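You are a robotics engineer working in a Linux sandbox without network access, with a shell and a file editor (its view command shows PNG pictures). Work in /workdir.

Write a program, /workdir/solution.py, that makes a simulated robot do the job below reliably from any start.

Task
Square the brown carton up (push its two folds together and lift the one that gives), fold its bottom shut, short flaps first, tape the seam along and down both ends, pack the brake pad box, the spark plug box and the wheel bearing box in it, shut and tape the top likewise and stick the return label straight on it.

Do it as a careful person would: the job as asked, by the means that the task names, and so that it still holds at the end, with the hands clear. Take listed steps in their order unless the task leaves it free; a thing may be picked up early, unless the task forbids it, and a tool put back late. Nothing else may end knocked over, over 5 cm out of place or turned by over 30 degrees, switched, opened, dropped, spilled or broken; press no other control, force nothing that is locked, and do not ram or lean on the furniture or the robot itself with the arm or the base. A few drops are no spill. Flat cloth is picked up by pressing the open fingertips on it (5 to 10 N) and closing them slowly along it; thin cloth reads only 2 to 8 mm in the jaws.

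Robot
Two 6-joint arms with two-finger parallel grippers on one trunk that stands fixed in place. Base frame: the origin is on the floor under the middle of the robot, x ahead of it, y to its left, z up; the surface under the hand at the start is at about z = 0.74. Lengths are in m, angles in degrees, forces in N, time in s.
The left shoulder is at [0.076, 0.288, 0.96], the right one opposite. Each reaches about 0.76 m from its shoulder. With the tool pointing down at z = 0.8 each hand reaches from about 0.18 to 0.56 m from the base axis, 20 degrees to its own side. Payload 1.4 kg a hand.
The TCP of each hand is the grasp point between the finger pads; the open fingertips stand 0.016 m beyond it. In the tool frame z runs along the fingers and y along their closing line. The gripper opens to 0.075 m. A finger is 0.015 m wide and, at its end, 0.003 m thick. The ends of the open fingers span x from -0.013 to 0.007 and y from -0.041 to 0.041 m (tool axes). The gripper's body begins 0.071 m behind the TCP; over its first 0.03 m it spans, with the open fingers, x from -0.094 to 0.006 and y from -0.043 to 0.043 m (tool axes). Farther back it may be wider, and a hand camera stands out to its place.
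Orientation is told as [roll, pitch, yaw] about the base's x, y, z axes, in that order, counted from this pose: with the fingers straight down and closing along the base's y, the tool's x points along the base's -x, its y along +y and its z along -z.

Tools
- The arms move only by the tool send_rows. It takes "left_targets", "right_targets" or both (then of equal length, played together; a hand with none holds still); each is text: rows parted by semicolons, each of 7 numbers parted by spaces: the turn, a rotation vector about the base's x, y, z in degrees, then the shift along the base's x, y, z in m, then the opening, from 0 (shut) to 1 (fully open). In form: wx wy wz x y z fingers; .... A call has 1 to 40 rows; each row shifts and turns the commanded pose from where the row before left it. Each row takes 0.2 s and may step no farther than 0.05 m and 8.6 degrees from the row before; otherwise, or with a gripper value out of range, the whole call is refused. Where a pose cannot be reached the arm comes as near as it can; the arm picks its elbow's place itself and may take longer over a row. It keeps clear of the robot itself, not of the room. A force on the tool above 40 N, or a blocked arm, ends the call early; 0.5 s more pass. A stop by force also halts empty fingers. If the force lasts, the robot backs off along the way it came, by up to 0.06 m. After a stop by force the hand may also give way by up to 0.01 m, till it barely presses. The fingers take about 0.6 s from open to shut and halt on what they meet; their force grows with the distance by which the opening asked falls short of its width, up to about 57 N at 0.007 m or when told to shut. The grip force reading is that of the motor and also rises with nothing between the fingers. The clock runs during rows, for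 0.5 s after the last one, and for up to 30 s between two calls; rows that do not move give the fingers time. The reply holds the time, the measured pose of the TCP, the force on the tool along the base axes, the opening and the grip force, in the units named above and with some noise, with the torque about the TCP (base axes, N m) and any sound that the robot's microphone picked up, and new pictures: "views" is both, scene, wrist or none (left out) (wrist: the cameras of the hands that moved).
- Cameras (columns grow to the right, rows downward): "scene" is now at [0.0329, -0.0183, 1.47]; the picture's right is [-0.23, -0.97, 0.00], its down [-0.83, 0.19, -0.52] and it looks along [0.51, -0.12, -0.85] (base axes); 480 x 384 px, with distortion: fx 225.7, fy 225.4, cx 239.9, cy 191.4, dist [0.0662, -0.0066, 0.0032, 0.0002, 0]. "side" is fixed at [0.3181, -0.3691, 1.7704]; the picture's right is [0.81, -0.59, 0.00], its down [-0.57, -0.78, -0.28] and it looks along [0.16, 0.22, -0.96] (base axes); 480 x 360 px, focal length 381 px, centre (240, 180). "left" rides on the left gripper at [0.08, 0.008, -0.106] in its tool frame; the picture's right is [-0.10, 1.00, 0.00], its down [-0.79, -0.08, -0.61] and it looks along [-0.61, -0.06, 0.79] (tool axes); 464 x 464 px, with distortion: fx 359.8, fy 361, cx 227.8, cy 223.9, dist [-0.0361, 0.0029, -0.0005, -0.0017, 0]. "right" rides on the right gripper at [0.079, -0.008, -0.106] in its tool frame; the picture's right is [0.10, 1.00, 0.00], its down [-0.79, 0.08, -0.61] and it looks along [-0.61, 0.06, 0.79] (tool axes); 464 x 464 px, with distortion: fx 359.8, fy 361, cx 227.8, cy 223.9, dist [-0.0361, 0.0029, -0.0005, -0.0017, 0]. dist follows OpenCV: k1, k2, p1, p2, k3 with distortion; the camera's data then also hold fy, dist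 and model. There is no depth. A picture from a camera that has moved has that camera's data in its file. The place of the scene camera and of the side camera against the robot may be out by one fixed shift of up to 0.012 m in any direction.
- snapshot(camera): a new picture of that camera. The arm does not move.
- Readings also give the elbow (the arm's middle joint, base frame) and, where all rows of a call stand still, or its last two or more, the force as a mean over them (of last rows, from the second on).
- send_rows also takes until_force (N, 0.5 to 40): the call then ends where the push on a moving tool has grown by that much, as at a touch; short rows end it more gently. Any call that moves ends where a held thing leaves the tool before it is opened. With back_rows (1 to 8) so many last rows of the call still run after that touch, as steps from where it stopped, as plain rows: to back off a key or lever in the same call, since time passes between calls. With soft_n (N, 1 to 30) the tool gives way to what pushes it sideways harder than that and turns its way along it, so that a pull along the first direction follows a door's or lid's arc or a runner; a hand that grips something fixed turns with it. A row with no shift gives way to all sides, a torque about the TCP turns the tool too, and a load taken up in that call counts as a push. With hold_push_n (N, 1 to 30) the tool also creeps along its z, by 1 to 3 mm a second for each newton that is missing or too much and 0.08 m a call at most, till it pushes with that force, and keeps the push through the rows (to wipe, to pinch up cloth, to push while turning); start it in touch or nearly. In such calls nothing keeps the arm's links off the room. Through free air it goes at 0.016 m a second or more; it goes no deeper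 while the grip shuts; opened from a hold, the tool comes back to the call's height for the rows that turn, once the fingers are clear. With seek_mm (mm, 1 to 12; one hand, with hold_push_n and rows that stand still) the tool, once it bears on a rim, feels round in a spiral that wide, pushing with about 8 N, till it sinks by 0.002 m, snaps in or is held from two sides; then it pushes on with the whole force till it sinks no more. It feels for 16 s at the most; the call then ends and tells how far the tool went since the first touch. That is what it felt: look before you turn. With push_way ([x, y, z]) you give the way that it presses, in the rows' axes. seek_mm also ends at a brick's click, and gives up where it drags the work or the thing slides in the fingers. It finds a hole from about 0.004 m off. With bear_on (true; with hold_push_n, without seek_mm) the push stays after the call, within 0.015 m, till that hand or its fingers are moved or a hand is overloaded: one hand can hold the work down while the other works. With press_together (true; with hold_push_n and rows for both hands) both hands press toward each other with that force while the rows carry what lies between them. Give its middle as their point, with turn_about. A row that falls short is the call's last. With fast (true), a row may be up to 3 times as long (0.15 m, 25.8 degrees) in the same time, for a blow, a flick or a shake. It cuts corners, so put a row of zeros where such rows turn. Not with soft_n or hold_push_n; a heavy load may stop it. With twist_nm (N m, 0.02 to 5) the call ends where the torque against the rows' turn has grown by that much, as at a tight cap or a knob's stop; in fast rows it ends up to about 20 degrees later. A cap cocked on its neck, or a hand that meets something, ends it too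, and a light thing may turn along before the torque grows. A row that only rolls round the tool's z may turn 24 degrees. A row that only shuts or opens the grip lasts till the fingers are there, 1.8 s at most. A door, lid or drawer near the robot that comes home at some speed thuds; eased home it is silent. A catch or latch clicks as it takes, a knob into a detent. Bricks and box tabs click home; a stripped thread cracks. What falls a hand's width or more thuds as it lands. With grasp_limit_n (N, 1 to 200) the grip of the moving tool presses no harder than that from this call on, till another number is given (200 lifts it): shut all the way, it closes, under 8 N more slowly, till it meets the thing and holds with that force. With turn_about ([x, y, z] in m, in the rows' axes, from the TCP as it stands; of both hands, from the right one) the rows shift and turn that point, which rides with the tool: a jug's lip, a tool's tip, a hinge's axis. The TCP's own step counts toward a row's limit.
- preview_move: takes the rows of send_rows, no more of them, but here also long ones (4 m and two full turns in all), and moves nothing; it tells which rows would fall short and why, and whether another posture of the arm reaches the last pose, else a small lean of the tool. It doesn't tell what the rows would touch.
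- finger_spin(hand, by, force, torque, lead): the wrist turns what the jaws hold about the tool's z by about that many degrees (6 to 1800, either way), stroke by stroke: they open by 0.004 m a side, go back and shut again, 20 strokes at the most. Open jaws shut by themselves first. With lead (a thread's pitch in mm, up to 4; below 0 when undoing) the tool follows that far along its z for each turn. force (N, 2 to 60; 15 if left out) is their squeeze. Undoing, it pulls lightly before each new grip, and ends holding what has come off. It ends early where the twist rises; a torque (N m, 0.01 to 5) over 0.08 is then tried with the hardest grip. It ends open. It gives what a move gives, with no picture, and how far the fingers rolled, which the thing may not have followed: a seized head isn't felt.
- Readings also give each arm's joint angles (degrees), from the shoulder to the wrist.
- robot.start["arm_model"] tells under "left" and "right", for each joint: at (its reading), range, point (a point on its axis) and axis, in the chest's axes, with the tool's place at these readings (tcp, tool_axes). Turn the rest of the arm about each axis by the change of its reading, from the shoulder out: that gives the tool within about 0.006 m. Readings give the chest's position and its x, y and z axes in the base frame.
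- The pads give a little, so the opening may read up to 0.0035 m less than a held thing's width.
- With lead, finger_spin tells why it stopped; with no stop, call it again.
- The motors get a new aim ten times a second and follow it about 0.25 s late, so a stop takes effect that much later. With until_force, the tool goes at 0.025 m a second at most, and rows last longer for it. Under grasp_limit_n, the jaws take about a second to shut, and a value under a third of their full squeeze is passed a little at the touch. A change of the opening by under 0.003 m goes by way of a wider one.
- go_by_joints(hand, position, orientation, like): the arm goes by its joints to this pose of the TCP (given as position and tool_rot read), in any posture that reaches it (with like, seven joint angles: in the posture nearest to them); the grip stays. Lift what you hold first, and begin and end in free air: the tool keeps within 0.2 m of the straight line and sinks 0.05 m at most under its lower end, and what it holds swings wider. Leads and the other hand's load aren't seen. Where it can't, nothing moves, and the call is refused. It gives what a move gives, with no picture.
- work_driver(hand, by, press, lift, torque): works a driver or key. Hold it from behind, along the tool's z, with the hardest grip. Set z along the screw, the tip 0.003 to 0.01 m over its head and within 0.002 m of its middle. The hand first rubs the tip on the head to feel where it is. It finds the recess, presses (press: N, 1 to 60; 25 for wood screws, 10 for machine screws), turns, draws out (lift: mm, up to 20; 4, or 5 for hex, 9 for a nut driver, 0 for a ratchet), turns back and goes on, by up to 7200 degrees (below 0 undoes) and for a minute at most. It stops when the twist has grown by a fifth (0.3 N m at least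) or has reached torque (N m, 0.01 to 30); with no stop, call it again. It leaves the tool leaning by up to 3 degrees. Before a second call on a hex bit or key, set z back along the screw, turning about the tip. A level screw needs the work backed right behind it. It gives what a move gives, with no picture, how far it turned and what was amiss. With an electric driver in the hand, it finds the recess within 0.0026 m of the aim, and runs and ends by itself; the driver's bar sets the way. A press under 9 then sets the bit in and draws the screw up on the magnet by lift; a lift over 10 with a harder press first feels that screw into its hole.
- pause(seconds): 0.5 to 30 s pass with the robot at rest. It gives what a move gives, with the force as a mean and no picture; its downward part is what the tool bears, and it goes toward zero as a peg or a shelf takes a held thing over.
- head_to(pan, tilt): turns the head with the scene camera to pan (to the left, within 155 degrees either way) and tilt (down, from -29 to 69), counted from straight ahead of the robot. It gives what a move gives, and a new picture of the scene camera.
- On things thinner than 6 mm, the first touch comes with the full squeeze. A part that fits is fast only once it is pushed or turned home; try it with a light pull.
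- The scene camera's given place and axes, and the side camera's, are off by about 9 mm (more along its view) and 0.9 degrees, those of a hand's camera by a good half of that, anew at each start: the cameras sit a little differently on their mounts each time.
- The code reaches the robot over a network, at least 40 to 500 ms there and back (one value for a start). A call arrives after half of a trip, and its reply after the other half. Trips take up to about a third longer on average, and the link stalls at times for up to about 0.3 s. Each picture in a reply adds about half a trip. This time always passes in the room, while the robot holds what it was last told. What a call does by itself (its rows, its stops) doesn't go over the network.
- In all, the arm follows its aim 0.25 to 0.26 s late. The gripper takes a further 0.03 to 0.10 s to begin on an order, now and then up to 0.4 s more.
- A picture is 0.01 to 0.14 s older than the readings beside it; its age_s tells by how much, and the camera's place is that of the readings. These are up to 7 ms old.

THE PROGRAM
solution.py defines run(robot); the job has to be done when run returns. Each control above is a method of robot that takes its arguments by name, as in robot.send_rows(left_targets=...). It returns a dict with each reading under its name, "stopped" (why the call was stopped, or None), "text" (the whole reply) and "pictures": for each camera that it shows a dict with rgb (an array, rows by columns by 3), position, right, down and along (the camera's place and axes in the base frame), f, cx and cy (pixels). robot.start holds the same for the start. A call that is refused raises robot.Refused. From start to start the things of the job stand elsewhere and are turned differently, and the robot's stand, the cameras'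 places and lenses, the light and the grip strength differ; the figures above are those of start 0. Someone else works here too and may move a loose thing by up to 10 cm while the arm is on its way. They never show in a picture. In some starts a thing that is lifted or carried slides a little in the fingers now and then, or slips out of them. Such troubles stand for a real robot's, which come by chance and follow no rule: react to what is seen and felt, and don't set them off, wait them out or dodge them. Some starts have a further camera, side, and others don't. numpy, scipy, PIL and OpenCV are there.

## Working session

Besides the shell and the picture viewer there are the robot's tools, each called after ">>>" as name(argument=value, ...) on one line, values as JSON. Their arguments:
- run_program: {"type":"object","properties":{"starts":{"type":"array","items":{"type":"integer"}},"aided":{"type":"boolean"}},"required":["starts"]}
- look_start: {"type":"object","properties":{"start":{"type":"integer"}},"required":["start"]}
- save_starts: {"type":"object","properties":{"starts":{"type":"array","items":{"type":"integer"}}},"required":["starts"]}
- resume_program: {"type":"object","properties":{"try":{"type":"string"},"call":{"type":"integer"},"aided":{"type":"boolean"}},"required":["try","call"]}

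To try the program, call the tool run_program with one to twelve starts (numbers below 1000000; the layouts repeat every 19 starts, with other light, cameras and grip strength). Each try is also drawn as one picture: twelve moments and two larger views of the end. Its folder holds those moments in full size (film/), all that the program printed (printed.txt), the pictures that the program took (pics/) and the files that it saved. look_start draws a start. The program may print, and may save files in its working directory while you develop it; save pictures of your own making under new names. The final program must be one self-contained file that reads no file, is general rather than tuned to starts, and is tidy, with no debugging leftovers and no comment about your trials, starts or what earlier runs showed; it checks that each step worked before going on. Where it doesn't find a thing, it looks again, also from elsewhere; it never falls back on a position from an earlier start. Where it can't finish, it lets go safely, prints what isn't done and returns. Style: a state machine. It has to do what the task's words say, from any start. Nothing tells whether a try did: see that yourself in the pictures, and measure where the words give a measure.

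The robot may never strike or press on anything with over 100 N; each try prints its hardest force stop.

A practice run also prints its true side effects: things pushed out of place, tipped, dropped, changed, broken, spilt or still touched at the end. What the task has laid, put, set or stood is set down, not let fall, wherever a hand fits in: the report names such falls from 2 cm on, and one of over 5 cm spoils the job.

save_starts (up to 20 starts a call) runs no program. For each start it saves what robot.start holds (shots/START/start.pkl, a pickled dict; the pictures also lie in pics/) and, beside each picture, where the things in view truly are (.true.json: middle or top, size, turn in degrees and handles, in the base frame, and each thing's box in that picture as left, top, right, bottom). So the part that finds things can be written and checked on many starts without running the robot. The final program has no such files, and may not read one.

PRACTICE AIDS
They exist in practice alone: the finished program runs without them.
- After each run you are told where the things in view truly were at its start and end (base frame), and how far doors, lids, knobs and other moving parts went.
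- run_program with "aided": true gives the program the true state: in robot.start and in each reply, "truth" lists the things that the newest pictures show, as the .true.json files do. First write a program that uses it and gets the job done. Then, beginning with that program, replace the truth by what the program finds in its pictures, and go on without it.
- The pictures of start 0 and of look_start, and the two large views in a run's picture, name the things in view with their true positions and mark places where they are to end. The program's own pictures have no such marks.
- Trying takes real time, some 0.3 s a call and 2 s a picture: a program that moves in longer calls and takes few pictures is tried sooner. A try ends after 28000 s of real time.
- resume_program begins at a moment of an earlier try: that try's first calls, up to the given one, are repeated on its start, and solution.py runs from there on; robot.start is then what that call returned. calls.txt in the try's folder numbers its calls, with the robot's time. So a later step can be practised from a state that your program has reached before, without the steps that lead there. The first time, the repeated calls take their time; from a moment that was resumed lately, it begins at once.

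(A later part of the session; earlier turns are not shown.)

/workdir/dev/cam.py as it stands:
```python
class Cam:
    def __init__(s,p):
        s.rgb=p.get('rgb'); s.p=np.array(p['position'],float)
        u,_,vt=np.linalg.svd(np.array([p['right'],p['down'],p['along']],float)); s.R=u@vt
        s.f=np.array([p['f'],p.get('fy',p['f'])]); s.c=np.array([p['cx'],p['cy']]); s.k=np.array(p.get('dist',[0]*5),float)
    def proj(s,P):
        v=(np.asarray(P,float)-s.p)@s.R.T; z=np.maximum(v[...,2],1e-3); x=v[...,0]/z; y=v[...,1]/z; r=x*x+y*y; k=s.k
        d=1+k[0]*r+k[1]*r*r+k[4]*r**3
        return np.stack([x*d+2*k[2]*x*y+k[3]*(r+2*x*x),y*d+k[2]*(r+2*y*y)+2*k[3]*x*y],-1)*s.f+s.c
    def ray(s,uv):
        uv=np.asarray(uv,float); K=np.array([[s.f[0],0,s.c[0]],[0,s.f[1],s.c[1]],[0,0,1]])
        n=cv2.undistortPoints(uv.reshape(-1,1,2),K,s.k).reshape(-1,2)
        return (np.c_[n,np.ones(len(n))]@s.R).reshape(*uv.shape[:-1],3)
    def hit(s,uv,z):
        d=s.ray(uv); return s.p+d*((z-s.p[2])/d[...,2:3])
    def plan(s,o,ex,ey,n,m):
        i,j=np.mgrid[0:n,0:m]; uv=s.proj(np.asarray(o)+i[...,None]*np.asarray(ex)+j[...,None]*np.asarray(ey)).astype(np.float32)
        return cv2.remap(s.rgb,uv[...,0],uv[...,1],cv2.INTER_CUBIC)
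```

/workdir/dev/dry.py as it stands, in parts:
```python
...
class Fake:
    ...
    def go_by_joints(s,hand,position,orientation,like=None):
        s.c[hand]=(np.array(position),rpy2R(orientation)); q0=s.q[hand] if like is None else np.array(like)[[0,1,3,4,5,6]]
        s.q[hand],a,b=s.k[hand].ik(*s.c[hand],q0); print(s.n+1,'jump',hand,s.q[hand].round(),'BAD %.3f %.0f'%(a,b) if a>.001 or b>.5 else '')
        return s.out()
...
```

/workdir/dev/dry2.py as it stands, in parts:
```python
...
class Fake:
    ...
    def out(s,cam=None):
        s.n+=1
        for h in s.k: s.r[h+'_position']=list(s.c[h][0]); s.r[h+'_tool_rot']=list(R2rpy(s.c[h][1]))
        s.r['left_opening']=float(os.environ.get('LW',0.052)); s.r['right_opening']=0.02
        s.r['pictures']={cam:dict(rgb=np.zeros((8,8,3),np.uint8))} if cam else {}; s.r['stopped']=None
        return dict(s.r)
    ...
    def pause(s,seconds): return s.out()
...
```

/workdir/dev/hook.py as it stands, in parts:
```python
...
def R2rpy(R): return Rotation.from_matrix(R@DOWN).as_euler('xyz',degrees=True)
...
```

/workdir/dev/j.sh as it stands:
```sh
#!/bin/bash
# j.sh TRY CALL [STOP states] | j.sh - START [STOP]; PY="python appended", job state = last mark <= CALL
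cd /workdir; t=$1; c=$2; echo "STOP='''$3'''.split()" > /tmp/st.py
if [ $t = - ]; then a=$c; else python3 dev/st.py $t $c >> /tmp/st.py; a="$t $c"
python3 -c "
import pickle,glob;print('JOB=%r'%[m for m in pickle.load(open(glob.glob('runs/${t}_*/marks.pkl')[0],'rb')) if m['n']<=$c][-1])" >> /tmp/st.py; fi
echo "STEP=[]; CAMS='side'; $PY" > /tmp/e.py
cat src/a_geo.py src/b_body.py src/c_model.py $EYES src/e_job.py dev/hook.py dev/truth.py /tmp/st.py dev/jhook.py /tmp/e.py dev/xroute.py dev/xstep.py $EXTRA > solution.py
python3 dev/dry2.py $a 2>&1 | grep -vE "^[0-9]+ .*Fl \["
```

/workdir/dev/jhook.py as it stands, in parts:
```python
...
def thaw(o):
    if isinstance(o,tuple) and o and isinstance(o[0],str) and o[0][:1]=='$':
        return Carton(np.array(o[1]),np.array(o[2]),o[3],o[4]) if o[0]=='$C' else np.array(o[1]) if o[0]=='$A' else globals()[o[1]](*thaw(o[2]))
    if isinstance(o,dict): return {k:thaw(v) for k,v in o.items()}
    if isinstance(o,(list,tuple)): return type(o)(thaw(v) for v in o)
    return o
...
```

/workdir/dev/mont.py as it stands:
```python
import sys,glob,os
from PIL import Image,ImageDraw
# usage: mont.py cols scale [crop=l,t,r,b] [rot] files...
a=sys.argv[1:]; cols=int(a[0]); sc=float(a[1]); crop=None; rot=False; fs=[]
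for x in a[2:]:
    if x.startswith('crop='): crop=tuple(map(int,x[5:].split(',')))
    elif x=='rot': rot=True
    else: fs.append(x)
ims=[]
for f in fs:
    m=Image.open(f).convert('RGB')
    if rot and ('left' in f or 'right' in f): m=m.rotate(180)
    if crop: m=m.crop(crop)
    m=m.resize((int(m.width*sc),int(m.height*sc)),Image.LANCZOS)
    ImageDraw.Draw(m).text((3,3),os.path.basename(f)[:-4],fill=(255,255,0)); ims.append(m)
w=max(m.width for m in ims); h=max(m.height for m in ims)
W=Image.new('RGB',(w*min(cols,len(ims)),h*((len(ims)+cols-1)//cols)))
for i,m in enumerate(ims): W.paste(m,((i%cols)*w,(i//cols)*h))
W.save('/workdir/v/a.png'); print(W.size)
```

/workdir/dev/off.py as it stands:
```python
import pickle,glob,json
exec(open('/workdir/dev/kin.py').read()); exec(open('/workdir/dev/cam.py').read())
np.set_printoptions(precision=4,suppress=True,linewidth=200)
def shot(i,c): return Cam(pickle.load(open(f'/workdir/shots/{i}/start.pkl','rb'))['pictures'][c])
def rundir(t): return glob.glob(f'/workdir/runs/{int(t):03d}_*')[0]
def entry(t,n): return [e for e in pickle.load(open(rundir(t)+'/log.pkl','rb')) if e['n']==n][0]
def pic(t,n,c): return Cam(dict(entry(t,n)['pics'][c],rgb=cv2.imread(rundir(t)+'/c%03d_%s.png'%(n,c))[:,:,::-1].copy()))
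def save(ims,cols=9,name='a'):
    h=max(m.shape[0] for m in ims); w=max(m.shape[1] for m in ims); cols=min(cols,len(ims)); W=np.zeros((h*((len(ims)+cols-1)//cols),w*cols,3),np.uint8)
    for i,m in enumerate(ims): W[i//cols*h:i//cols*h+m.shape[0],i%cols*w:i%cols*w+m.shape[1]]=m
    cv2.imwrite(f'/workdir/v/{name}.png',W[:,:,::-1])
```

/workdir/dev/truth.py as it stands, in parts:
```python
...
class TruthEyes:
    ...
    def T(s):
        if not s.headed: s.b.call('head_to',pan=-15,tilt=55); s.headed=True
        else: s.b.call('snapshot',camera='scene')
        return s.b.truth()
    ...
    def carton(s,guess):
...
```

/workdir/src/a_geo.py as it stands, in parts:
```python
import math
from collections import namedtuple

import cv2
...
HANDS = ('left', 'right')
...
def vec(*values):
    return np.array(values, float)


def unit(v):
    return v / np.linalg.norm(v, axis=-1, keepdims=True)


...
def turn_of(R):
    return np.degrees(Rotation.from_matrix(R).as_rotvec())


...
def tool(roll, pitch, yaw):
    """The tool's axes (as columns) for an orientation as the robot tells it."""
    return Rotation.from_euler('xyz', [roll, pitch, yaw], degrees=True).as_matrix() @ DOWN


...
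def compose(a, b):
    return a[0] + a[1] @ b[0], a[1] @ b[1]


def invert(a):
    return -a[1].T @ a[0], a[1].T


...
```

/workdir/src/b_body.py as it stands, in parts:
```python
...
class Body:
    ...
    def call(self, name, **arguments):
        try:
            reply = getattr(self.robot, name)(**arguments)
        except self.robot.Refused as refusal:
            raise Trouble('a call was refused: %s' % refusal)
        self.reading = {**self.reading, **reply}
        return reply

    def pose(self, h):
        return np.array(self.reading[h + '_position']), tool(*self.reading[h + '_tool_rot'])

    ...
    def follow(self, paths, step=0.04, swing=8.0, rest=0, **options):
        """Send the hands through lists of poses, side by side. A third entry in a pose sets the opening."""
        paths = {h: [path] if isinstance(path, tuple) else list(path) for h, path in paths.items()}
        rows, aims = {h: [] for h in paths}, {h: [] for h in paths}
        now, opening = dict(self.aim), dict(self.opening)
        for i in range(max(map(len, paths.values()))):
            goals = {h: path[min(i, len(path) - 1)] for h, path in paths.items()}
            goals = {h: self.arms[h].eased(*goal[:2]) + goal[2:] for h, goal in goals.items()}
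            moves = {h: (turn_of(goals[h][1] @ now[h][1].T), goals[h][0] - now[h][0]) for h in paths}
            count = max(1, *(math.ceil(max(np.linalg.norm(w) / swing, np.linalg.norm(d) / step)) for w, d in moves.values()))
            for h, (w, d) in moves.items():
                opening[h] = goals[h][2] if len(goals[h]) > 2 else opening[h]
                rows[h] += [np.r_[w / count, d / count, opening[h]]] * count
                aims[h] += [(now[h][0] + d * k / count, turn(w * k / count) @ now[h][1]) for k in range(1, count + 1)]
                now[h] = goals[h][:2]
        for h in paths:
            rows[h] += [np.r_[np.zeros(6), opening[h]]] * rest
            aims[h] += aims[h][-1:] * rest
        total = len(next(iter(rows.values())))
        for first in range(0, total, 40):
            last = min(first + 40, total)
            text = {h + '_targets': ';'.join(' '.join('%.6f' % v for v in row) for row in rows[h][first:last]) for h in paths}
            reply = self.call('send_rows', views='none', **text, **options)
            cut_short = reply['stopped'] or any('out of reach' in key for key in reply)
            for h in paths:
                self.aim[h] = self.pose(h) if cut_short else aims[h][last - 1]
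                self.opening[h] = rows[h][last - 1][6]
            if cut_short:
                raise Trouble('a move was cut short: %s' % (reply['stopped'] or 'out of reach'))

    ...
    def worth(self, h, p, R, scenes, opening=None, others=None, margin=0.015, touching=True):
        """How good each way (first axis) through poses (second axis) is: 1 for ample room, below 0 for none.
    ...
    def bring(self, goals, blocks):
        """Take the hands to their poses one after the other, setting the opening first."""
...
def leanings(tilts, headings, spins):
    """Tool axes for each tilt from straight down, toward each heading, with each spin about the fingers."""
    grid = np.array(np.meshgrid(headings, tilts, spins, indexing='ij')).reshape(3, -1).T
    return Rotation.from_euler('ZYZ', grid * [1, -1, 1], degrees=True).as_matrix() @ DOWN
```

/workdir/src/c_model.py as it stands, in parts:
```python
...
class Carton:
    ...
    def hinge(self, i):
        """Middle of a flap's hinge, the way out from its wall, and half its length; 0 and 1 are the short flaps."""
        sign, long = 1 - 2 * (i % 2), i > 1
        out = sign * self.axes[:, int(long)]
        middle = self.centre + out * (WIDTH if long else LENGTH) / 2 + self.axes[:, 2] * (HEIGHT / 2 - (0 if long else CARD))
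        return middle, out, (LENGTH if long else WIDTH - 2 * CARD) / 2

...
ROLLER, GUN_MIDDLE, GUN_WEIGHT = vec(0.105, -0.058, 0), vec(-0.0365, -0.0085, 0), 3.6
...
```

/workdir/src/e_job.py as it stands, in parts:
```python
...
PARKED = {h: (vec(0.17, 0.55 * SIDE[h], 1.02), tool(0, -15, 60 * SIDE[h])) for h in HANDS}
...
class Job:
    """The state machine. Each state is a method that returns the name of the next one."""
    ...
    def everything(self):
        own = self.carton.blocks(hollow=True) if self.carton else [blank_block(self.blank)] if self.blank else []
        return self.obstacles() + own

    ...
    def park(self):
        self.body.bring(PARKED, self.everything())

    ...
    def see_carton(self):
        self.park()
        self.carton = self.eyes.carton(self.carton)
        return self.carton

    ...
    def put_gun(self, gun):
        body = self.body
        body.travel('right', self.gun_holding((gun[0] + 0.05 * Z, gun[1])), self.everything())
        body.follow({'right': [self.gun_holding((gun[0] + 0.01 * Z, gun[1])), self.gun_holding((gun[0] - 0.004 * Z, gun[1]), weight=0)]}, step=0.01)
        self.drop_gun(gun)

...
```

```bash
cd /workdir; cat dev/xstep.py dev/xroute.py dev/dry2.py; dev/j.sh 066 468 "return_gun"
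```

```text
_follow=Body.follow
def follow(s,paths,**k):
    fr=sys._getframe(1).f_code.co_name
    if fr in STEP and not DRY:
        P={h:[p] if isinstance(p,tuple) else p for h,p in paths.items()}
        for i in range(max(map(len,P.values()))):
            _follow(s,{h:p[min(i,len(p)-1)] for h,p in P.items()},**k)
            for c in CAMS.split() if s.n>=globals().get('FROM',0) else (): s.call('snapshot',camera=c)
            T=s.truth(); c=T.get('brown carton',{})
            print(s.n,*['%s %s F %s'%(h[0],*((s.tip(h).round(3),s.force(h).round()) if fr!='roll' else (rollpos(s),(s.job.carton.axes.T@s.force(h)).round()))) for h in P],c.get('centre'),c.get('yaw'),c.get('tilt'),' '.join('%s %.0f'%(''.join(w[0] for w in n.split()[2:]),t['now']) for n,t in T.items() if 'now' in t and abs(t['now'])>2.5))
    else: _follow(s,paths,**k)
Body.follow=follow
def rollpos(s):
    g=compose(s.pose('right'),invert(s.job.grasp)); K=s.job.carton; return '%s al %.0f'%((K.axes.T@(g[0]+g[1]@ROLLER-K.centre)-0.053*Z).round(3),math.degrees(math.atan2(-g[1][:,0]@K.axes[:,0],-g[1][2,0])))
_route=Body.route
def route(s,h,start,goal,blocks,margin=0.025):
    try: return _route(s,h,start,goal,blocks,margin)
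    except NoWay:
        for p in(start,goal):
            q=s.arms[h].angles(*p)[0]; g=s.gaps(h,q,blocks)[0]; print(h,p[0],np.degrees(q).round(),'room',s.arms[h].room(*p).round(),'gap',g.min().round(3),g.argmin(),'own',s.gaps(h,q,blocks,None,False)[0].min().round(3))
        raise
Body.route=route
import sys,pickle,os,glob,numpy as np
os.makedirs('/tmp/dry',exist_ok=True); src=open('/workdir/solution.py').read(); os.chdir('/tmp/dry')
G={}; exec(compile(src,'solution.py','exec'),G); tool,turn,R2rpy,Arm=[G[k] for k in('tool','turn','R2rpy','Arm')]
if os.environ.get('STIFF'): Arm.STIFFNESS=Arm.STIFFNESS*1e6
class Fake:
    class Refused(Exception): pass
    def __init__(s,a):
        if len(a)==1: s.start=pickle.load(open(f'/workdir/shots/{a[0]}/start.pkl','rb'))
        else:
            L=pickle.load(open(glob.glob(f'/workdir/runs/{a[0]}_*/log.pkl')[0],'rb')); e=[e for e in L if e['n']==int(a[1])][0]; s.start=dict(e['r'],pictures={})
        s.k={h:Arm(G['ARM'][h],np.array([0,0,.96])) for h in G['ARM']}; s.r=dict(s.start); s.n=int(a[1]) if len(a)>1 else 0
        s.c={h:(np.array(s.r[h+'_position']),tool(*s.r[h+'_tool_rot'])) for h in s.k}
        if 'STATE' in G: s.c={h:(np.array(G['STATE'][h][0]),tool(*G['STATE'][h][1])) for h in s.k}
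        s.r={k:v for k,v in s.r.items() if 'reach' not in k}
        s.things={n:G['Block'](np.array(t['centre']),G['yawed'](t['yaw']),np.array(t['size'])/2) for n,t in G.get('DRYTRUTH',{}).items() if 'size' in t and (n.endswith('box') or 'feeder' in n or 'gun' in n)}
    def out(s,cam=None):
        s.n+=1
        for h in s.k: s.r[h+'_position']=list(s.c[h][0]); s.r[h+'_tool_rot']=list(R2rpy(s.c[h][1]))
        s.r['left_opening']=float(os.environ.get('LW',0.052)); s.r['right_opening']=0.02
        s.r['pictures']={cam:dict(rgb=np.zeros((8,8,3),np.uint8))} if cam else {}; s.r['stopped']=None
        return dict(s.r)
    def send_rows(s,**k):
        for h in s.k:
            if h+'_targets' in k:
                bad=[]; hit={}
                for i,row in enumerate(k[h+'_targets'].split(';')):
                    x=np.array(row.split(),float); s.c[h]=(s.c[h][0]+x[3:6],turn(x[:3])@s.c[h][1]); m=s.k[h].room(*s.c[h])
                    if m<0: bad.append((round(float(m),1),i,np.degrees(s.k[h].angles(*s.c[h])[0]).round()))
                    if s.things and os.environ.get('STIFF'):
                        cs,rs=s.k[h].spheres(s.k[h].angles(*s.c[h])[0],G['hand_spheres'](x[6]))
                        for nm,bl in s.things.items():
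                            g=(G['distance_to'](cs,bl)-rs).min()
                            if g<min(0.004,hit.get(nm,1)): hit[nm]=round(float(g),3)
                if hit: print(s.n+1,h,'NEAR',hit)
                if bad: print(s.n+1,h,s.c[h][0].round(3),'BAD',len(bad),min(bad,key=lambda b:b[0]))
        return s.out()
    def snapshot(s,camera): return s.out(camera)
    def pause(s,seconds): return s.out()
    def head_to(s,pan,tilt): return s.out('scene')
if len(sys.argv)==2:
    import json; G['DRYTRUTH']={'red tape gun':dict(centre=[0.484,-0.52,0.769],yaw=10)}
    for f in glob.glob(f'/workdir/shots/{sys.argv[1]}/pics/*.true.json'):
        T=json.load(open(f)); G['DRYTRUTH'].update({t['name']:t for t in (T if isinstance(T,list) else T.get('things',T))})
G['run'](Fake(sys.argv[1:]))
## 468 tape
   corner 0.03 [ 81.  56. 180.]
## 526 return_gun
```

>>> resume_program(try="066_start14", call=468, aided=true)

```text
start 14: the program ran to its end; ended at 953 s after 54 calls; force stops 0; side effects: none; picture: runs/068_start14/film.png
truly, at the start (base frame, m): brown carton middle [0.46, -0.06, 0.742], turned -90.0 degrees; brake pad box middle [0.321, 0.267, 0.757], turned -93.0 degrees; brown carton inside top [0.415, -0.06, 0.828], turned -90.0 degrees; spark plug box middle [0.365, 0.119, 0.753], turned -65.0 degrees; wheel bearing box middle [0.545, 0.323, 0.752], turned 61.0 degrees; return label middle [0.585, 0.19, 0.815], turned -90.0 degrees; brown carton front bottom flap middle [0.366, -0.06, 0.742], turned to 0.0 degrees (shut 90.0, open 0.0); brown carton left bottom flap middle [0.37, -0.025, 0.749], turned to 0.0 degrees (shut 90.0, open 0.0); brown carton back bottom flap middle [0.366, -0.23, 0.752], turned to 0.0 degrees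 (shut 90.0, open 0.0); brown carton left wall middle [0.46, -0.025, 0.749], turned to 2.0 degrees (shut 90.0, open 0.0); brown carton back wall middle [0.46, -0.23, 0.752], turned to 178.0 degrees (shut 90.0, open 0.0); brown carton left top flap middle [0.55, -0.025, 0.749], turned to 0.0 degrees (shut 90.0, open 0.0); brown carton front top flap middle [0.554, -0.06, 0.742], turned to 0.0 degrees (shut 90.0, open 0.0); label feeder middle [0.611, 0.19, 0.777], turned -90.0 degrees; brown carton back top flap middle [0.554, -0.23, 0.752], turned to 0.0 degrees (shut 90.0, open 0.0)
truly, at the end (base frame, m): brown carton middle [0.501, -0.166, 0.792], turned -57.0 degrees; brake pad box middle [0.43, -0.268, 0.764], turned 125.0 degrees; wheel bearing box middle [0.449, -0.268, 0.793], turned 34.0 degrees; return label middle [0.585, 0.19, 0.815], turned -90.0 degrees; red tape gun middle [0.648, -0.682, 0.769], turned -13.0 degrees; brown carton right wall middle [0.496, -0.318, 0.792], turned to 87.7 degrees (shut 90.0, open 0.0); brown carton right top flap middle [0.472, -0.283, 0.839], turned to 90.0 degrees (shut 90.0, open 0.0); brown carton right bottom flap middle [0.472, -0.283, 0.745], turned to 89.7 degrees (shut 90.0, open 0.0); blue tray middle [0.475, -0.895, 0.752], turned -90.0 degrees; brown carton back wall middle [0.359, -0.266, 0.792], turned to 92.3 degrees (shut 90.0, open 0.0); brown carton back top flap middle [0.395, -0.243, 0.843], turned to 90.0 degrees (shut 90.0, open 0.0); brown carton front top flap middle [0.465, -0.19, 0.843], turned to 90.2 degrees (shut 90.0, open 0.0); brown carton front bottom flap middle [0.465, -0.19, 0.742], turned to 90.0 degrees (shut 90.0, open 0.0); brown carton left top flap middle [0.388, -0.149, 0.837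], turned to 92.3 degrees (shut 90.0, open 0.0)
truly, parts that move: brown carton front bottom flap turns from 90 (shut) to 0 (open) degrees: 0 at the start, 0 to 90 on the way, 90 at the end; brown carton left bottom flap turns from 90 (shut) to 0 (open) degrees: 0 at the start, 0 to 0 on the way, 0 at the end; brown carton back bottom flap turns from 90 (shut) to 0 (open) degrees: 0 at the start, 0 to 0 on the way, 0 at the end; brown carton left wall turns from 90 (shut) to 0 (open) degrees: 2 at the start, 2 to 87.7 on the way, 87.7 at the end; brown carton back wall turns from 90 (shut) to 0 (open) degrees: 178 at the start, 92.3 to 178 on the way, 92.3 at the end; brown carton left top flap turns from 90 (shut) to 0 (open) degrees: 0 at the start, 0 to 92.4 on the way, 92.3 at the end; brown carton front top flap turns from 90 (shut) to 0 (open) degrees: 0 at the start, 0 to 90.3 on the way, 90.2 at the end; brown carton back top flap turns from 90 (shut) to 0 (open) degrees: 0 at the start, 0 to 90.3 on the way, 90 at the end
## 468 tape
   roller off [0.0072 0.0092 0.0008]
   >> 480 : rip
   >> 482 : snap, rip
   >> 484 : rip
   >> 485 : rip
   >> 492 : rip
   >> 493 : rip
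   >> 494 : rip
   corner 0.02 [ 81.  56. 180.]
   >> 498 : rip
   >> 499 : rip
   >> 500 : rip
   >> 501 : rip
   >> 502 : rip
   >> 503 : rip
   >> 508 : rip
   >> 510 : rip
   >> 511 : snap, rip
   >> 513 : snap
   >> 522 : thud
TROUBLE 522 a move was cut short: stopped in row 37 (right hand): the held thing left the tool; the commanded pose is now the measured one [] [1054, 953, 369, 1295, 276]
```

View /workdir/runs/068_start14/film.png

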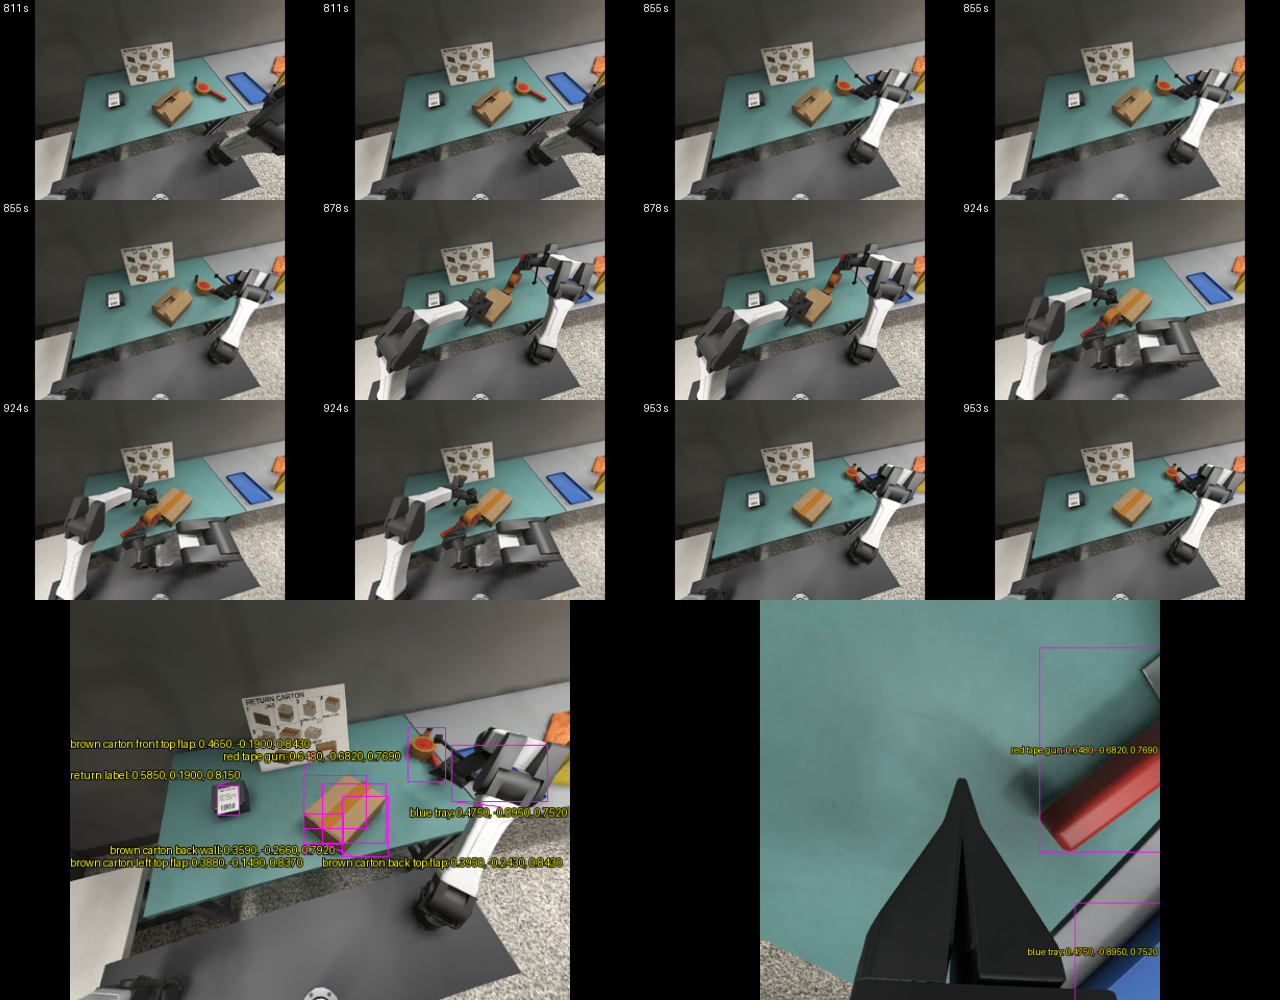

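```bash
cd /workdir; cat dev/lg.py; ls runs/068_start14 runs/068_start14/film; tail -5 runs/068_start14/calls.txt | cut -c1-200
```

```text
import sys
exec(open('/workdir/dev/off.py').read())
t=sys.argv[1]
for n in sys.argv[2:]:
    e=entry(t,int(n)); r=e['r']
    for h in('left','right'): print(n,h[0],'cmd',np.round(e['state'][h][0],3),np.round(e['state'][h][1]),'is',np.round(r[h+'_position'],3),np.round(r[h+'_tool_rot']),'F',np.round(r[h+'_ft_force']),r[h+'_opening'])
runs/068_start14:
c476_scene.png
c477_left.png
calls.txt
film
film.png
log.pkl
marks.pkl
pics
printed.txt
solution.py

runs/068_start14/film:
00_811s.png
01_811s.png
02_855s.png
03_855s.png
04_855s.png
05_878s.png
06_878s.png
07_924s.png
08_924s.png
09_924s.png
10_953s.png
11_953s.png
518 934.7 s send_rows
519 935.8 s send_rows
520 938.0 s send_rows
521 943.8 s send_rows
522 952.8 s send_rows
```

```bash
cd /workdir; cat > dev/rollp.py <<'E'
import sys,pickle,glob
for f in('a_geo','b_body','c_model'): exec(open(f'/workdir/src/{f}.py').read())
np.set_printoptions(precision=4,suppress=True,linewidth=200)
sys.argv[0]='x'; exec(open('/workdir/dev/jhook.py').read().split('def run')[0])
d=glob.glob(f'/workdir/runs/{sys.argv[1]}*')[0]; L=pickle.load(open(d+'/log.pkl','rb')); M=[m for m in pickle.load(open(d+'/marks.pkl','rb')) if m['state']=='tape'][-1]
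J=thaw(M['job']); K=J['carton']; off=np.array(eval(sys.argv[4]))
for e in L:
    if int(sys.argv[2])<=e['n']<=int(sys.argv[3]):
        r=e['r']; g=compose((np.array(r['right_position']),tool(*r['right_tool_rot'])),invert(J['grasp']))
        print(e['n'],(K.axes.T@(g[0]+g[1]@ROLLER-K.centre)-0.053*Z+off).round(3),'al %.0f'%math.degrees(math.atan2(-g[1][:,0]@K.axes[:,0],-g[1][2,0])),'side %.0f'%math.degrees(g[1][2,2]),'skew %.0f'%math.degrees(g[1][:,2]@K.axes[:,0]),(K.axes.T@r['right_ft_force']).round(),r['text'].split('heard')[1].split('\n')[0] if 'heard' in r['text'] else '')
E
python3 dev/rollp.py 068 476 516 "[.0072,.0092,.0008]"; grep -n "roller off" runs/058*/printed.txt runs/064*/printed.txt;  grep ">>" runs/064*/printed.txt | head -20
```

```text
476 [-0.167  0.01  -0.04 ] al -20 side -0 skew 0 [ 3.  1. -4.] 
477 [-0.167  0.01  -0.04 ] al -20 side -0 skew 0 [ 3.  1. -4.] 
478 [-0.162  0.006 -0.05 ] al -21 side 1 skew -0 [ 3.  1. -4.] 
479 [-0.174 -0.001 -0.045] al -19 side -0 skew -0 [ 3.  2. -4.] 
480 [-0.134  0.    -0.058] al -23 side 1 skew -1 [-9. -2. -4.] : rip
481 [-0.134 -0.001 -0.054] al -21 side 0 skew -1 [-8. -0. -4.] 
482 [-0.134 -0.001 -0.04 ] al -20 side -0 skew -1 [-6. -0. -6.] : snap, rip
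483 [-0.133 -0.    -0.028] al -20 side 0 skew -0 [-5.  0. -6.] 
484 [-0.133 -0.    -0.014] al -20 side 0 skew -0 [-6.  0. -5.] : rip
485 [-0.108  0.003  0.012] al -20 side 1 skew 0 [-3. -2. -4.] : rip
486 [-0.129  0.002  0.014] al -9 side -0 skew 1 [-3. -2. -3.] 
487 [-0.131  0.001  0.023] al -0 side -0 skew 1 [-2. -1. -3.] 
488 [-0.124 -0.     0.024] al 8 side -0 skew -0 [-2. -1. -3.] 
489 [-0.11   0.004  0.02 ] al 15 side 0 skew 0 [-1. -2. -2.] 
490 [-0.111 -0.     0.015] al 17 side -0 skew 1 [-2. -0.  3.] 
491 [-0.099 -0.002  0.016] al 18 side -1 skew 0 [-3. -1.  3.] 
492 [-0.078 -0.002  0.016] al 17 side -0 skew -0 [-3. -2.  2.] : rip
493 [-0.053 -0.     0.015] al 17 side -0 skew -0 [-2. -1.  2.] : rip
494 [-0.032  0.     0.015] al 16 side -0 skew 0 [-2. -1.  2.] : rip
495 [-0.031  0.001  0.016] al 16 side -0 skew 1 [-2. -1.  3.] 
496 [-0.031  0.001  0.016] al 16 side -0 skew 1 [-2. -1.  2.] 
497 [-0.031  0.001  0.015] al 16 side -0 skew 1 [-2. -1.  3.] 
498 [-0.002  0.001  0.016] al 20 side 0 skew -0 [-0. -2.  3.] : rip
499 [0.013 0.    0.017] al 27 side -0 skew -0 [-1. -2.  2.] : rip
500 [0.037 0.002 0.016] al 32 side -0 skew -0 [ 0. -1.  2.] : rip
501 [0.06  0.003 0.016] al 36 side 0 skew -0 [-1.  1.  1.] : rip
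502 [0.083 0.004 0.015] al 42 side 0 skew 0 [-1.  1.  3.] : rip
503 [0.098 0.005 0.014] al 49 side 1 skew 1 [-2.  2.  2.] : rip
504 [ 0.122 -0.002  0.017] al 51 side -0 skew -1 [-2.  2. -4.] 
505 [ 0.135 -0.003  0.014] al 55 side -0 skew -1 [-2.  2. -3.] 
506 [ 0.144 -0.002  0.003] al 59 side -0 skew -0 [-3.  2. -3.] 
507 [ 0.145 -0.003 -0.007] al 61 side -0 skew -0 [-1.  0. -3.] 
508 [ 0.14  -0.005 -0.008] al 62 side -1 skew 1 [ 4.  1. -3.] : rip
509 [ 0.14  -0.003 -0.023] al 62 side -1 skew 0 [ 4.  0. -3.] 
510 [ 0.141 -0.001 -0.036] al 62 side -1 skew 0 [ 5. -1. -2.] : rip
511 [ 0.14   0.001 -0.05 ] al 62 side -0 skew 0 [ 5. -0. -2.] : snap, rip
512 [ 0.14  -0.    -0.051] al 53 side -1 skew 1 [ 5. -1. -5.] 
513 [ 0.14   0.001 -0.052] al 43 side 0 skew -0 [ 5. -1. -3.] : snap
514 [ 0.142 -0.    -0.05 ] al 34 side 0 skew -0 [ 6. -0. -2.] 
515 [ 0.156  0.001 -0.054] al 26 side 0 skew -0 [ 2. -2. -5.] 
516 [ 0.165 -0.002 -0.048] al 16 side -0 skew 1 [ 0. -2. -3.] 
runs/058_start14/printed.txt:5:   roller off [0.0079 0.0092 0.0023]
runs/064_start14/printed.txt:9:   roller off [0.0096 0.0112 0.0015]
   >> 468 : rip
   >> 469 : snap, rip
   >> 470 : rip
   >> 472 : rip
   >> 478 : rip
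   >> 480 : rip
   >> 481 : rip
   >> 482 : rip
   >> 486 : rip
   >> 487 : rip
   >> 488 : rip
   >> 489 : rip
   >> 490 : rip
   >> 491 : rip
```

```bash
cd /workdir; grep ">>" runs/058*/printed.txt | tr '\n' ' '; cat > /tmp/x1.py <<'E'
def look_wall(job,h,i,tag=''):
    b=job.body; K=job.carton; out=K.hinge(i)[1]; target=K.centre+out*0.12
    cam=vec(0.08,0,-0.106); best=None
    Rs=leanings(range(0,70,10),range(-180,180,15),range(-180,180,30))
    al=Rs@unit(vec(-0.61,0,0.79))
    p=target-0.25*al-Rs@cam
    w=b.worth(h,p[:,None],Rs[:,None],[job.everything()],0,margin=0.02,touching=False)
    sc=np.minimum(w,0.6)*3+(-al@out)
    k=np.argmax(sc); print('look',h,i,w[k].round(2),(-al[k]@out).round(2))
    b.bring({h:(p[k],Rs[k],1)},job.everything()); b.call('snapshot',camera=h); print(b.n); job.park()
def probe(s):
    s.carton.flaps=[90]*4
    s.put_gun(s.gun_guess); s.see_carton()
    look_wall(s,'left',0); look_wall(s,'right',1)
    return 'end'
Job.probe=probe
E
EXTRA=/tmp/x1.py PY="JOB['state']='probe'" dev/j.sh 068 521 "end"
```

```text
   >> 160 : rip    >> 164 : rip    >> 168 : rip    >> 180 : rip    >> 184 : rip    >> 186 : rip    >> 188 : rip    >> 193 : rip    >> 195 : rip    >> 197 : rip    >> 199 : rip    >> 201 : rip    >> 203 : rip    >> 213 : rip    >> 215 : rip    >> 219 : rip    >> 223 : snap ## 521 probe
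look left 0 0.7 1.0
529
look right 1 1.0 0.71
532
## 533 end
```

>>> resume_program(try="068_start14", call=521, aided=true)

```text
start 14: the program ran to its end; ended at 958 s after 3 calls; force stops 0; side effects: none; picture: runs/069_start14/film.png
truly, at the start (base frame, m): brown carton middle [0.46, -0.06, 0.742], turned -90.0 degrees; brake pad box middle [0.321, 0.267, 0.757], turned -93.0 degrees; brown carton inside top [0.415, -0.06, 0.828], turned -90.0 degrees; spark plug box middle [0.365, 0.119, 0.753], turned -65.0 degrees; wheel bearing box middle [0.545, 0.323, 0.752], turned 61.0 degrees; return label middle [0.585, 0.19, 0.815], turned -90.0 degrees; brown carton front bottom flap middle [0.366, -0.06, 0.742], turned to 0.0 degrees (shut 90.0, open 0.0); brown carton left bottom flap middle [0.37, -0.025, 0.749], turned to 0.0 degrees (shut 90.0, open 0.0); brown carton back bottom flap middle [0.366, -0.23, 0.752], turned to 0.0 degrees (shut 90.0, open 0.0); brown carton left wall middle [0.46, -0.025, 0.749], turned to 2.0 degrees (shut 90.0, open 0.0); brown carton back wall middle [0.46, -0.23, 0.752], turned to 178.0 degrees (shut 90.0, open 0.0); brown carton left top flap middle [0.55, -0.025, 0.749], turned to 0.0 degrees (shut 90.0, open 0.0); brown carton front top flap middle [0.554, -0.06, 0.742], turned to 0.0 degrees (shut 90.0, open 0.0); label feeder middle [0.611, 0.19, 0.777], turned -90.0 degrees; brown carton back top flap middle [0.554, -0.23, 0.752], turned to 0.0 degrees (shut 90.0, open 0.0)
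truly, at the end (base frame, m): brown carton middle [0.502, -0.166, 0.792], turned -57.0 degrees; brake pad box middle [0.43, -0.268, 0.764], turned 125.0 degrees; wheel bearing box middle [0.45, -0.267, 0.793], turned 34.0 degrees; return label middle [0.585, 0.19, 0.815], turned -90.0 degrees; red tape gun middle [0.524, -0.557, 0.769], turned 32.0 degrees; blue tray middle [0.475, -0.895, 0.752], turned -90.0 degrees; brown carton right top flap middle [0.472, -0.283, 0.839], turned to 90.0 degrees (shut 90.0, open 0.0); brown carton back wall middle [0.359, -0.265, 0.792], turned to 92.3 degrees (shut 90.0, open 0.0); brown carton back top flap middle [0.395, -0.242, 0.843], turned to 90.1 degrees (shut 90.0, open 0.0); brown carton front bottom flap middle [0.465, -0.189, 0.742], turned to 90.0 degrees (shut 90.0, open 0.0); brown carton front top flap middle [0.465, -0.189, 0.843], turned to 90.3 degrees (shut 90.0, open 0.0); yellow filter element middle [0.02, 0.875, 0.769], turned 0.0 degrees
truly, parts that move: brown carton front bottom flap turns from 90 (shut) to 0 (open) degrees: 0 at the start, 0 to 90 on the way, 90 at the end; brown carton left bottom flap turns from 90 (shut) to 0 (open) degrees: 0 at the start, 0 to 0 on the way, 0 at the end; brown carton back bottom flap turns from 90 (shut) to 0 (open) degrees: 0 at the start, 0 to 0 on the way, 0 at the end; brown carton left wall turns from 90 (shut) to 0 (open) degrees: 2 at the start, 2 to 87.8 on the way, 87.7 at the end; brown carton back wall turns from 90 (shut) to 0 (open) degrees: 178 at the start, 92.3 to 178 on the way, 92.3 at the end; brown carton left top flap turns from 90 (shut) to 0 (open) degrees: 0 at the start, 0 to 92.4 on the way, 92.3 at the end; brown carton front top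 flap turns from 90 (shut) to 0 (open) degrees: 0 at the start, 0 to 90.3 on the way, 90.3 at the end; brown carton back top flap turns from 90 (shut) to 0 (open) degrees: 0 at the start, 0 to 90.3 on the way, 90.1 at the end
## 521 probe
TROUBLE 524 a move was cut short: out of reach ["row 1 (row 1: the arm can't take that pose from this posture; short by 0.0 m and 3.0 degrees)"] [1311, 955, 958, 293, 1295, 276]
```

```bash
cd /workdir; python3 - <<'E'
exec(open('/workdir/dev/off.py').read())
for n in (522,523,524):
    e=entry(69,n); print(n,e['state']['right'],e['r']['right_joint angles']); 
print(e['r']['text'][:1500])
E
```

```text
522 ([0.48602, -0.58736, 0.83368], [1.816, 23.29, -147.131], 0.0) [-46.0, 52.5, 0.0, 69.9, 52.2, 72.2, 102.3]
523 ([0.47564, -0.58677, 0.761], [-0.0, 20.0, -148.0], 0.0) [-46.0, 57.5, 0.0, 72.0, 43.4, 69.5, 102.4]
524 ([0.4821, -0.5965, 0.7815], [3.0, 21.6, -146.6], 0.75) [-46.1, 57.4, 0.0, 72.0, 43.3, 69.4, 102.3]
t: 957.5
left_position: [0.1759, 0.553, 1.0216]
left_tool_rot: [-0.5, -15.6, 59.4]
left_ft_force: [1.2, 0.7, 0.5]
left_mean force: [0.59, 1.24, 0.93]
left_ft_torque: [0.04, -0.07, 0.0]
left_opening: 0.0
left_gripper_force: 22.5
left_joint angles: [-65.7, -2.8, 0.0, 97.1, 70.2, 87.8, -6.1]
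left_elbow: [0.063, 0.3074, 1.2223]
right_position: [0.4821, -0.5965, 0.7815]
right_tool_rot: [3.0, 21.6, -146.6]
right_ft_force: [0.7, -0.1, -0.1]
right_mean force: [-0.16, 0.04, -0.17]
right_ft_torque: [0.02, -0.02, 0.02]
right_opening: 0.0557
right_gripper_force: 0.1
right_joint angles: [-46.1, 57.4, 0.0, 72.0, 43.3, 69.4, 102.3]
right_elbow: [0.2285, -0.4758, 1.1031]
right hand out of reach, approached as far as the arm can: row 1 (row 1: the arm can't take that pose from this posture; short by 0.0 m and 3.0 degrees)
right joints allow a turn about the tool's z of: [10.0, -230.0]
chest position: [-0.0001, 0.0001, 0.96]
chest axes: [[1.0, 0.0, 0.0], [0.0, 1.0, 0.0], [0.0, 0.0, 1.0]]
head pan, tilt: [-14.9, 55.0]
```

```bash
cd /workdir; python3 - <<'E'
exec(open('/workdir/dev/off.py').read())
for n in (522,523):
    e=entry(69,n); print([l for l in e['r']['text'].split('\n') if not l.startswith(('left','chest','head'))])
import pickle
for d in sorted(glob.glob('runs/0[4-6]*/log.pkl')):
    for e in pickle.load(open(d,'rb')):
        t=e['r'].get('text','')
        if 'out of reach' in t: print(d,e['n'],[l for l in t.split('\n') if 'out of reach' in l][0][:220])
E
```

```text
['t: 953.1', 'right_position: [0.4725, -0.5946, 0.8225]', 'right_tool_rot: [1.6, 18.5, -147.1]', 'right_ft_force: [-0.1, -0.2, -3.3]', 'right_ft_torque: [-0.26, 0.24, 0.06]', 'right_opening: 0.0217', 'right_gripper_force: 51.4', 'right_joint angles: [-46.0, 52.5, 0.0, 69.9, 52.2, 72.2, 102.3]', 'right_elbow: [0.2195, -0.4642, 1.1215]', "right joints allow a turn about the tool's z of: [10.0, -230.0]"]
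['t: 955.6', 'right_position: [0.4821, -0.5958, 0.7806]', 'right_tool_rot: [2.8, 21.4, -146.7]', 'right_ft_force: [-1.3, 0.4, 1.1]', 'right_ft_torque: [0.03, -0.49, 0.05]', 'right_opening: 0.0217', 'right_gripper_force: 51.0', 'right_joint angles: [-46.0, 57.5, 0.0, 72.0, 43.4, 69.5, 102.4]', 'right_elbow: [0.2285, -0.4758, 1.1031]', "right joints allow a turn about the tool's z of: [10.0, -230.0]"]
runs/040_start14/log.pkl 231 left hand out of reach, approached as far as the arm can: row 9 (row 9: the arm would meet the other arm; short by 0.031 m and 7.0 degrees)
runs/056_start14/log.pkl 171 left hand out of reach, approached as far as the arm can: row 2 (row 2: the arm would meet the other arm; short by 0.01 m and 1.0 degrees)
runs/064_start14/log.pkl 492 right hand out of reach, approached as far as the arm can: row 3 (row 3: the arm would meet the other arm; short by 0.008 m and 2.0 degrees)
runs/069_start14/log.pkl 524 right hand out of reach, approached as far as the arm can: row 1 (row 1: the arm can't take that pose from this posture; short by 0.0 m and 3.0 degrees)
```

```bash
cd /workdir; python3 - <<'E'
import re
p='src/b_body.py'; s=open(p).read()
s=s.replace("""            cut_short = reply['stopped'] or any('out of reach' in key for key in reply)
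""","""            shortfalls = re.findall(r'short by ([\\d.]+) m and ([\\d.]+) degrees', reply['text'])
            cut_short = reply['stopped'] or any(float(far) > 0.005 or float(angle) > 5 for far, angle in shortfalls)
""")
open(p,'w').write(s)
p='src/a_geo.py'; s=open(p).read()
s=s.replace("import math\n","import math\nimport re\n"); open(p,'w').write(s)
p='dev/dry2.py'; s=open(p).read()
s=s.replace("s.r['stopped']=None","s.r['stopped']=None; s.r['text']=''").replace("    def pause(","    def go_by_joints(s,hand,position,orientation,like=None): s.c[hand]=(np.array(position),tool(*orientation)); return s.out()\n    def pause("); open(p,'w').write(s)
E
cat >> /tmp/x1.py <<'E'
def probe(s):
    b=s.body; s.carton.flaps=[90]*4
    s.put_gun(s.gun_guess); print(b.aim['right'][0],b.pose('right')[0]); s.see_carton()
    for h in HANDS:
        print(h,b.pose(h)[0]-b.aim[h][0],turn_of(b.pose(h)[1]@b.aim[h][1].T))
        t=b.reading['t']; r=b.call('go_by_joints',hand=h,position=list(PARKED[h][0]),orientation=list(R2rpy(PARKED[h][1])))
        print(h,b.pose(h)[0]-b.aim[h][0],turn_of(b.pose(h)[1]@b.aim[h][1].T),b.reading['t']-t)
    print(r['text'][-400:])
    look_wall(s,'left',0); look_wall(s,'right',1)
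    return 'end'
Job.probe=probe
E
EXTRA=/tmp/x1.py PY="JOB['state']='probe'" dev/j.sh 068 521 "end"
```

```text
## 521 probe
[ 0.4756 -0.5868  0.831 ] [ 0.4756 -0.5868  0.831 ]
left [0. 0. 0.] [-0.  0. -0.]
left [0. 0. 0.] [-0.  0. -0.] 0.0
right [ 0.  0. -0.] [0. 0. 0.]
right [0. 0. 0.] [ 0. -0. -0.] 0.0

look left 0 0.7 1.0
531
look right 1 1.0 0.71
534
## 535 end
```

>>> resume_program(try="068_start14", call=521, aided=true)

```text
start 14: the program ran to its end; ended at 988 s after 14 calls; force stops 0; side effects: none; picture: runs/070_start14/film.png
truly, at the start (base frame, m): brown carton middle [0.46, -0.06, 0.742], turned -90.0 degrees; brake pad box middle [0.321, 0.267, 0.757], turned -93.0 degrees; brown carton inside top [0.415, -0.06, 0.828], turned -90.0 degrees; spark plug box middle [0.365, 0.119, 0.753], turned -65.0 degrees; wheel bearing box middle [0.545, 0.323, 0.752], turned 61.0 degrees; return label middle [0.585, 0.19, 0.815], turned -90.0 degrees; brown carton front bottom flap middle [0.366, -0.06, 0.742], turned to 0.0 degrees (shut 90.0, open 0.0); brown carton left bottom flap middle [0.37, -0.025, 0.749], turned to 0.0 degrees (shut 90.0, open 0.0); brown carton back bottom flap middle [0.366, -0.23, 0.752], turned to 0.0 degrees (shut 90.0, open 0.0); brown carton left wall middle [0.46, -0.025, 0.749], turned to 2.0 degrees (shut 90.0, open 0.0); brown carton back wall middle [0.46, -0.23, 0.752], turned to 178.0 degrees (shut 90.0, open 0.0); brown carton left top flap middle [0.55, -0.025, 0.749], turned to 0.0 degrees (shut 90.0, open 0.0); brown carton front top flap middle [0.554, -0.06, 0.742], turned to 0.0 degrees (shut 90.0, open 0.0); label feeder middle [0.611, 0.19, 0.777], turned -90.0 degrees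; brown carton back top flap middle [0.554, -0.23, 0.752], turned to 0.0 degrees (shut 90.0, open 0.0)
truly, at the end (base frame, m): brown carton middle [0.502, -0.166, 0.792], turned -57.0 degrees; return label middle [0.585, 0.19, 0.815], turned -90.0 degrees; brown carton back wall middle [0.359, -0.265, 0.792], turned to 92.3 degrees (shut 90.0, open 0.0); brown carton back top flap middle [0.395, -0.242, 0.843], turned to 90.1 degrees (shut 90.0, open 0.0); brown carton right top flap middle [0.472, -0.283, 0.839], turned to 90.0 degrees (shut 90.0, open 0.0); red tape gun middle [0.519, -0.553, 0.769], turned 29.0 degrees
truly, parts that move: brown carton front bottom flap turns from 90 (shut) to 0 (open) degrees: 0 at the start, 0 to 90 on the way, 90 at the end; brown carton left bottom flap turns from 90 (shut) to 0 (open) degrees: 0 at the start, 0 to 89.7 on the way, 89.7 at the end; brown carton back bottom flap turns from 90 (shut) to 0 (open) degrees: 0 at the start, 0 to 90 on the way, 90 at the end; brown carton left wall turns from 90 (shut) to 0 (open) degrees: 2 at the start, 2 to 87.7 on the way, 87.7 at the end; brown carton back wall turns from 90 (shut) to 0 (open) degrees: 178 at the start, 92.3 to 178 on the way, 92.3 at the end; brown carton left top flap turns from 90 (shut) to 0 (open) degrees: 0 at the start, 0 to 92.3 on the way, 92.3 at the end; brown carton front top flap turns from 90 (shut) to 0 (open) degrees: 0 at the start, 0 to 90.3 on the way, 90.3 at the end; brown carton back top flap turns from 90 (shut) to 0 (open) degrees: 0 at the start, 0 to 90.1 on the way, 90.1 at the end
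## 521 probe
[ 0.4756 -0.5868  0.831 ] [ 0.4721 -0.5872  0.8195]
   carton [ 0.4305 -0.2155  0.792 ] h 123.00000000000001 tilt 90 [90. 90. 90. 90.] shear None other [] []
left [0.0058 0.0028 0.0014] [ 0.2753 -0.7189 -0.6319]
left [0.0038 0.0026 0.0006] [ 0.1041 -0.618  -0.3311] 1.1000000000000227
right [ 0.0042 -0.0067  0.0029] [-0.5499 -0.649  -0.2203]
right [ 0.0033 -0.0037 -0.0009] [ 0.1445 -0.2512 -0.1224] 0.8999999999999773
, 1.0191]
right_tool_rot: [0.3, -15.0, -60.2]
right_ft_force: [1.3, -2.0, 1.7]
right_ft_torque: [-0.01, -0.04, -0.03]
right_opening: 0.0557
right_gripper_force: 0.1
right_joint angles: [-66.2, -2.3, 0.0, 97.2, 70.2, 88.1, -5.7]
right_elbow: [0.0658, -0.3084, 1.2241]
chest position: [-0.0001, 0.0001, 0.96]
chest axes: [[1.0, 0.0, 0.0], [0.0, 1.0, 0.0], [0.0, 0.0, 1.0]]
head pan, tilt: [-14.9, 55.0]
look left 0 0.7 1.0
531
look right 1 1.0 0.71
534
## 535 end
```

```bash
cd /workdir; python3 dev/mont.py 2 1.4 runs/070_start14/c531_left.png runs/070_start14/c534_right.png
```

```text
(1298, 649)
```

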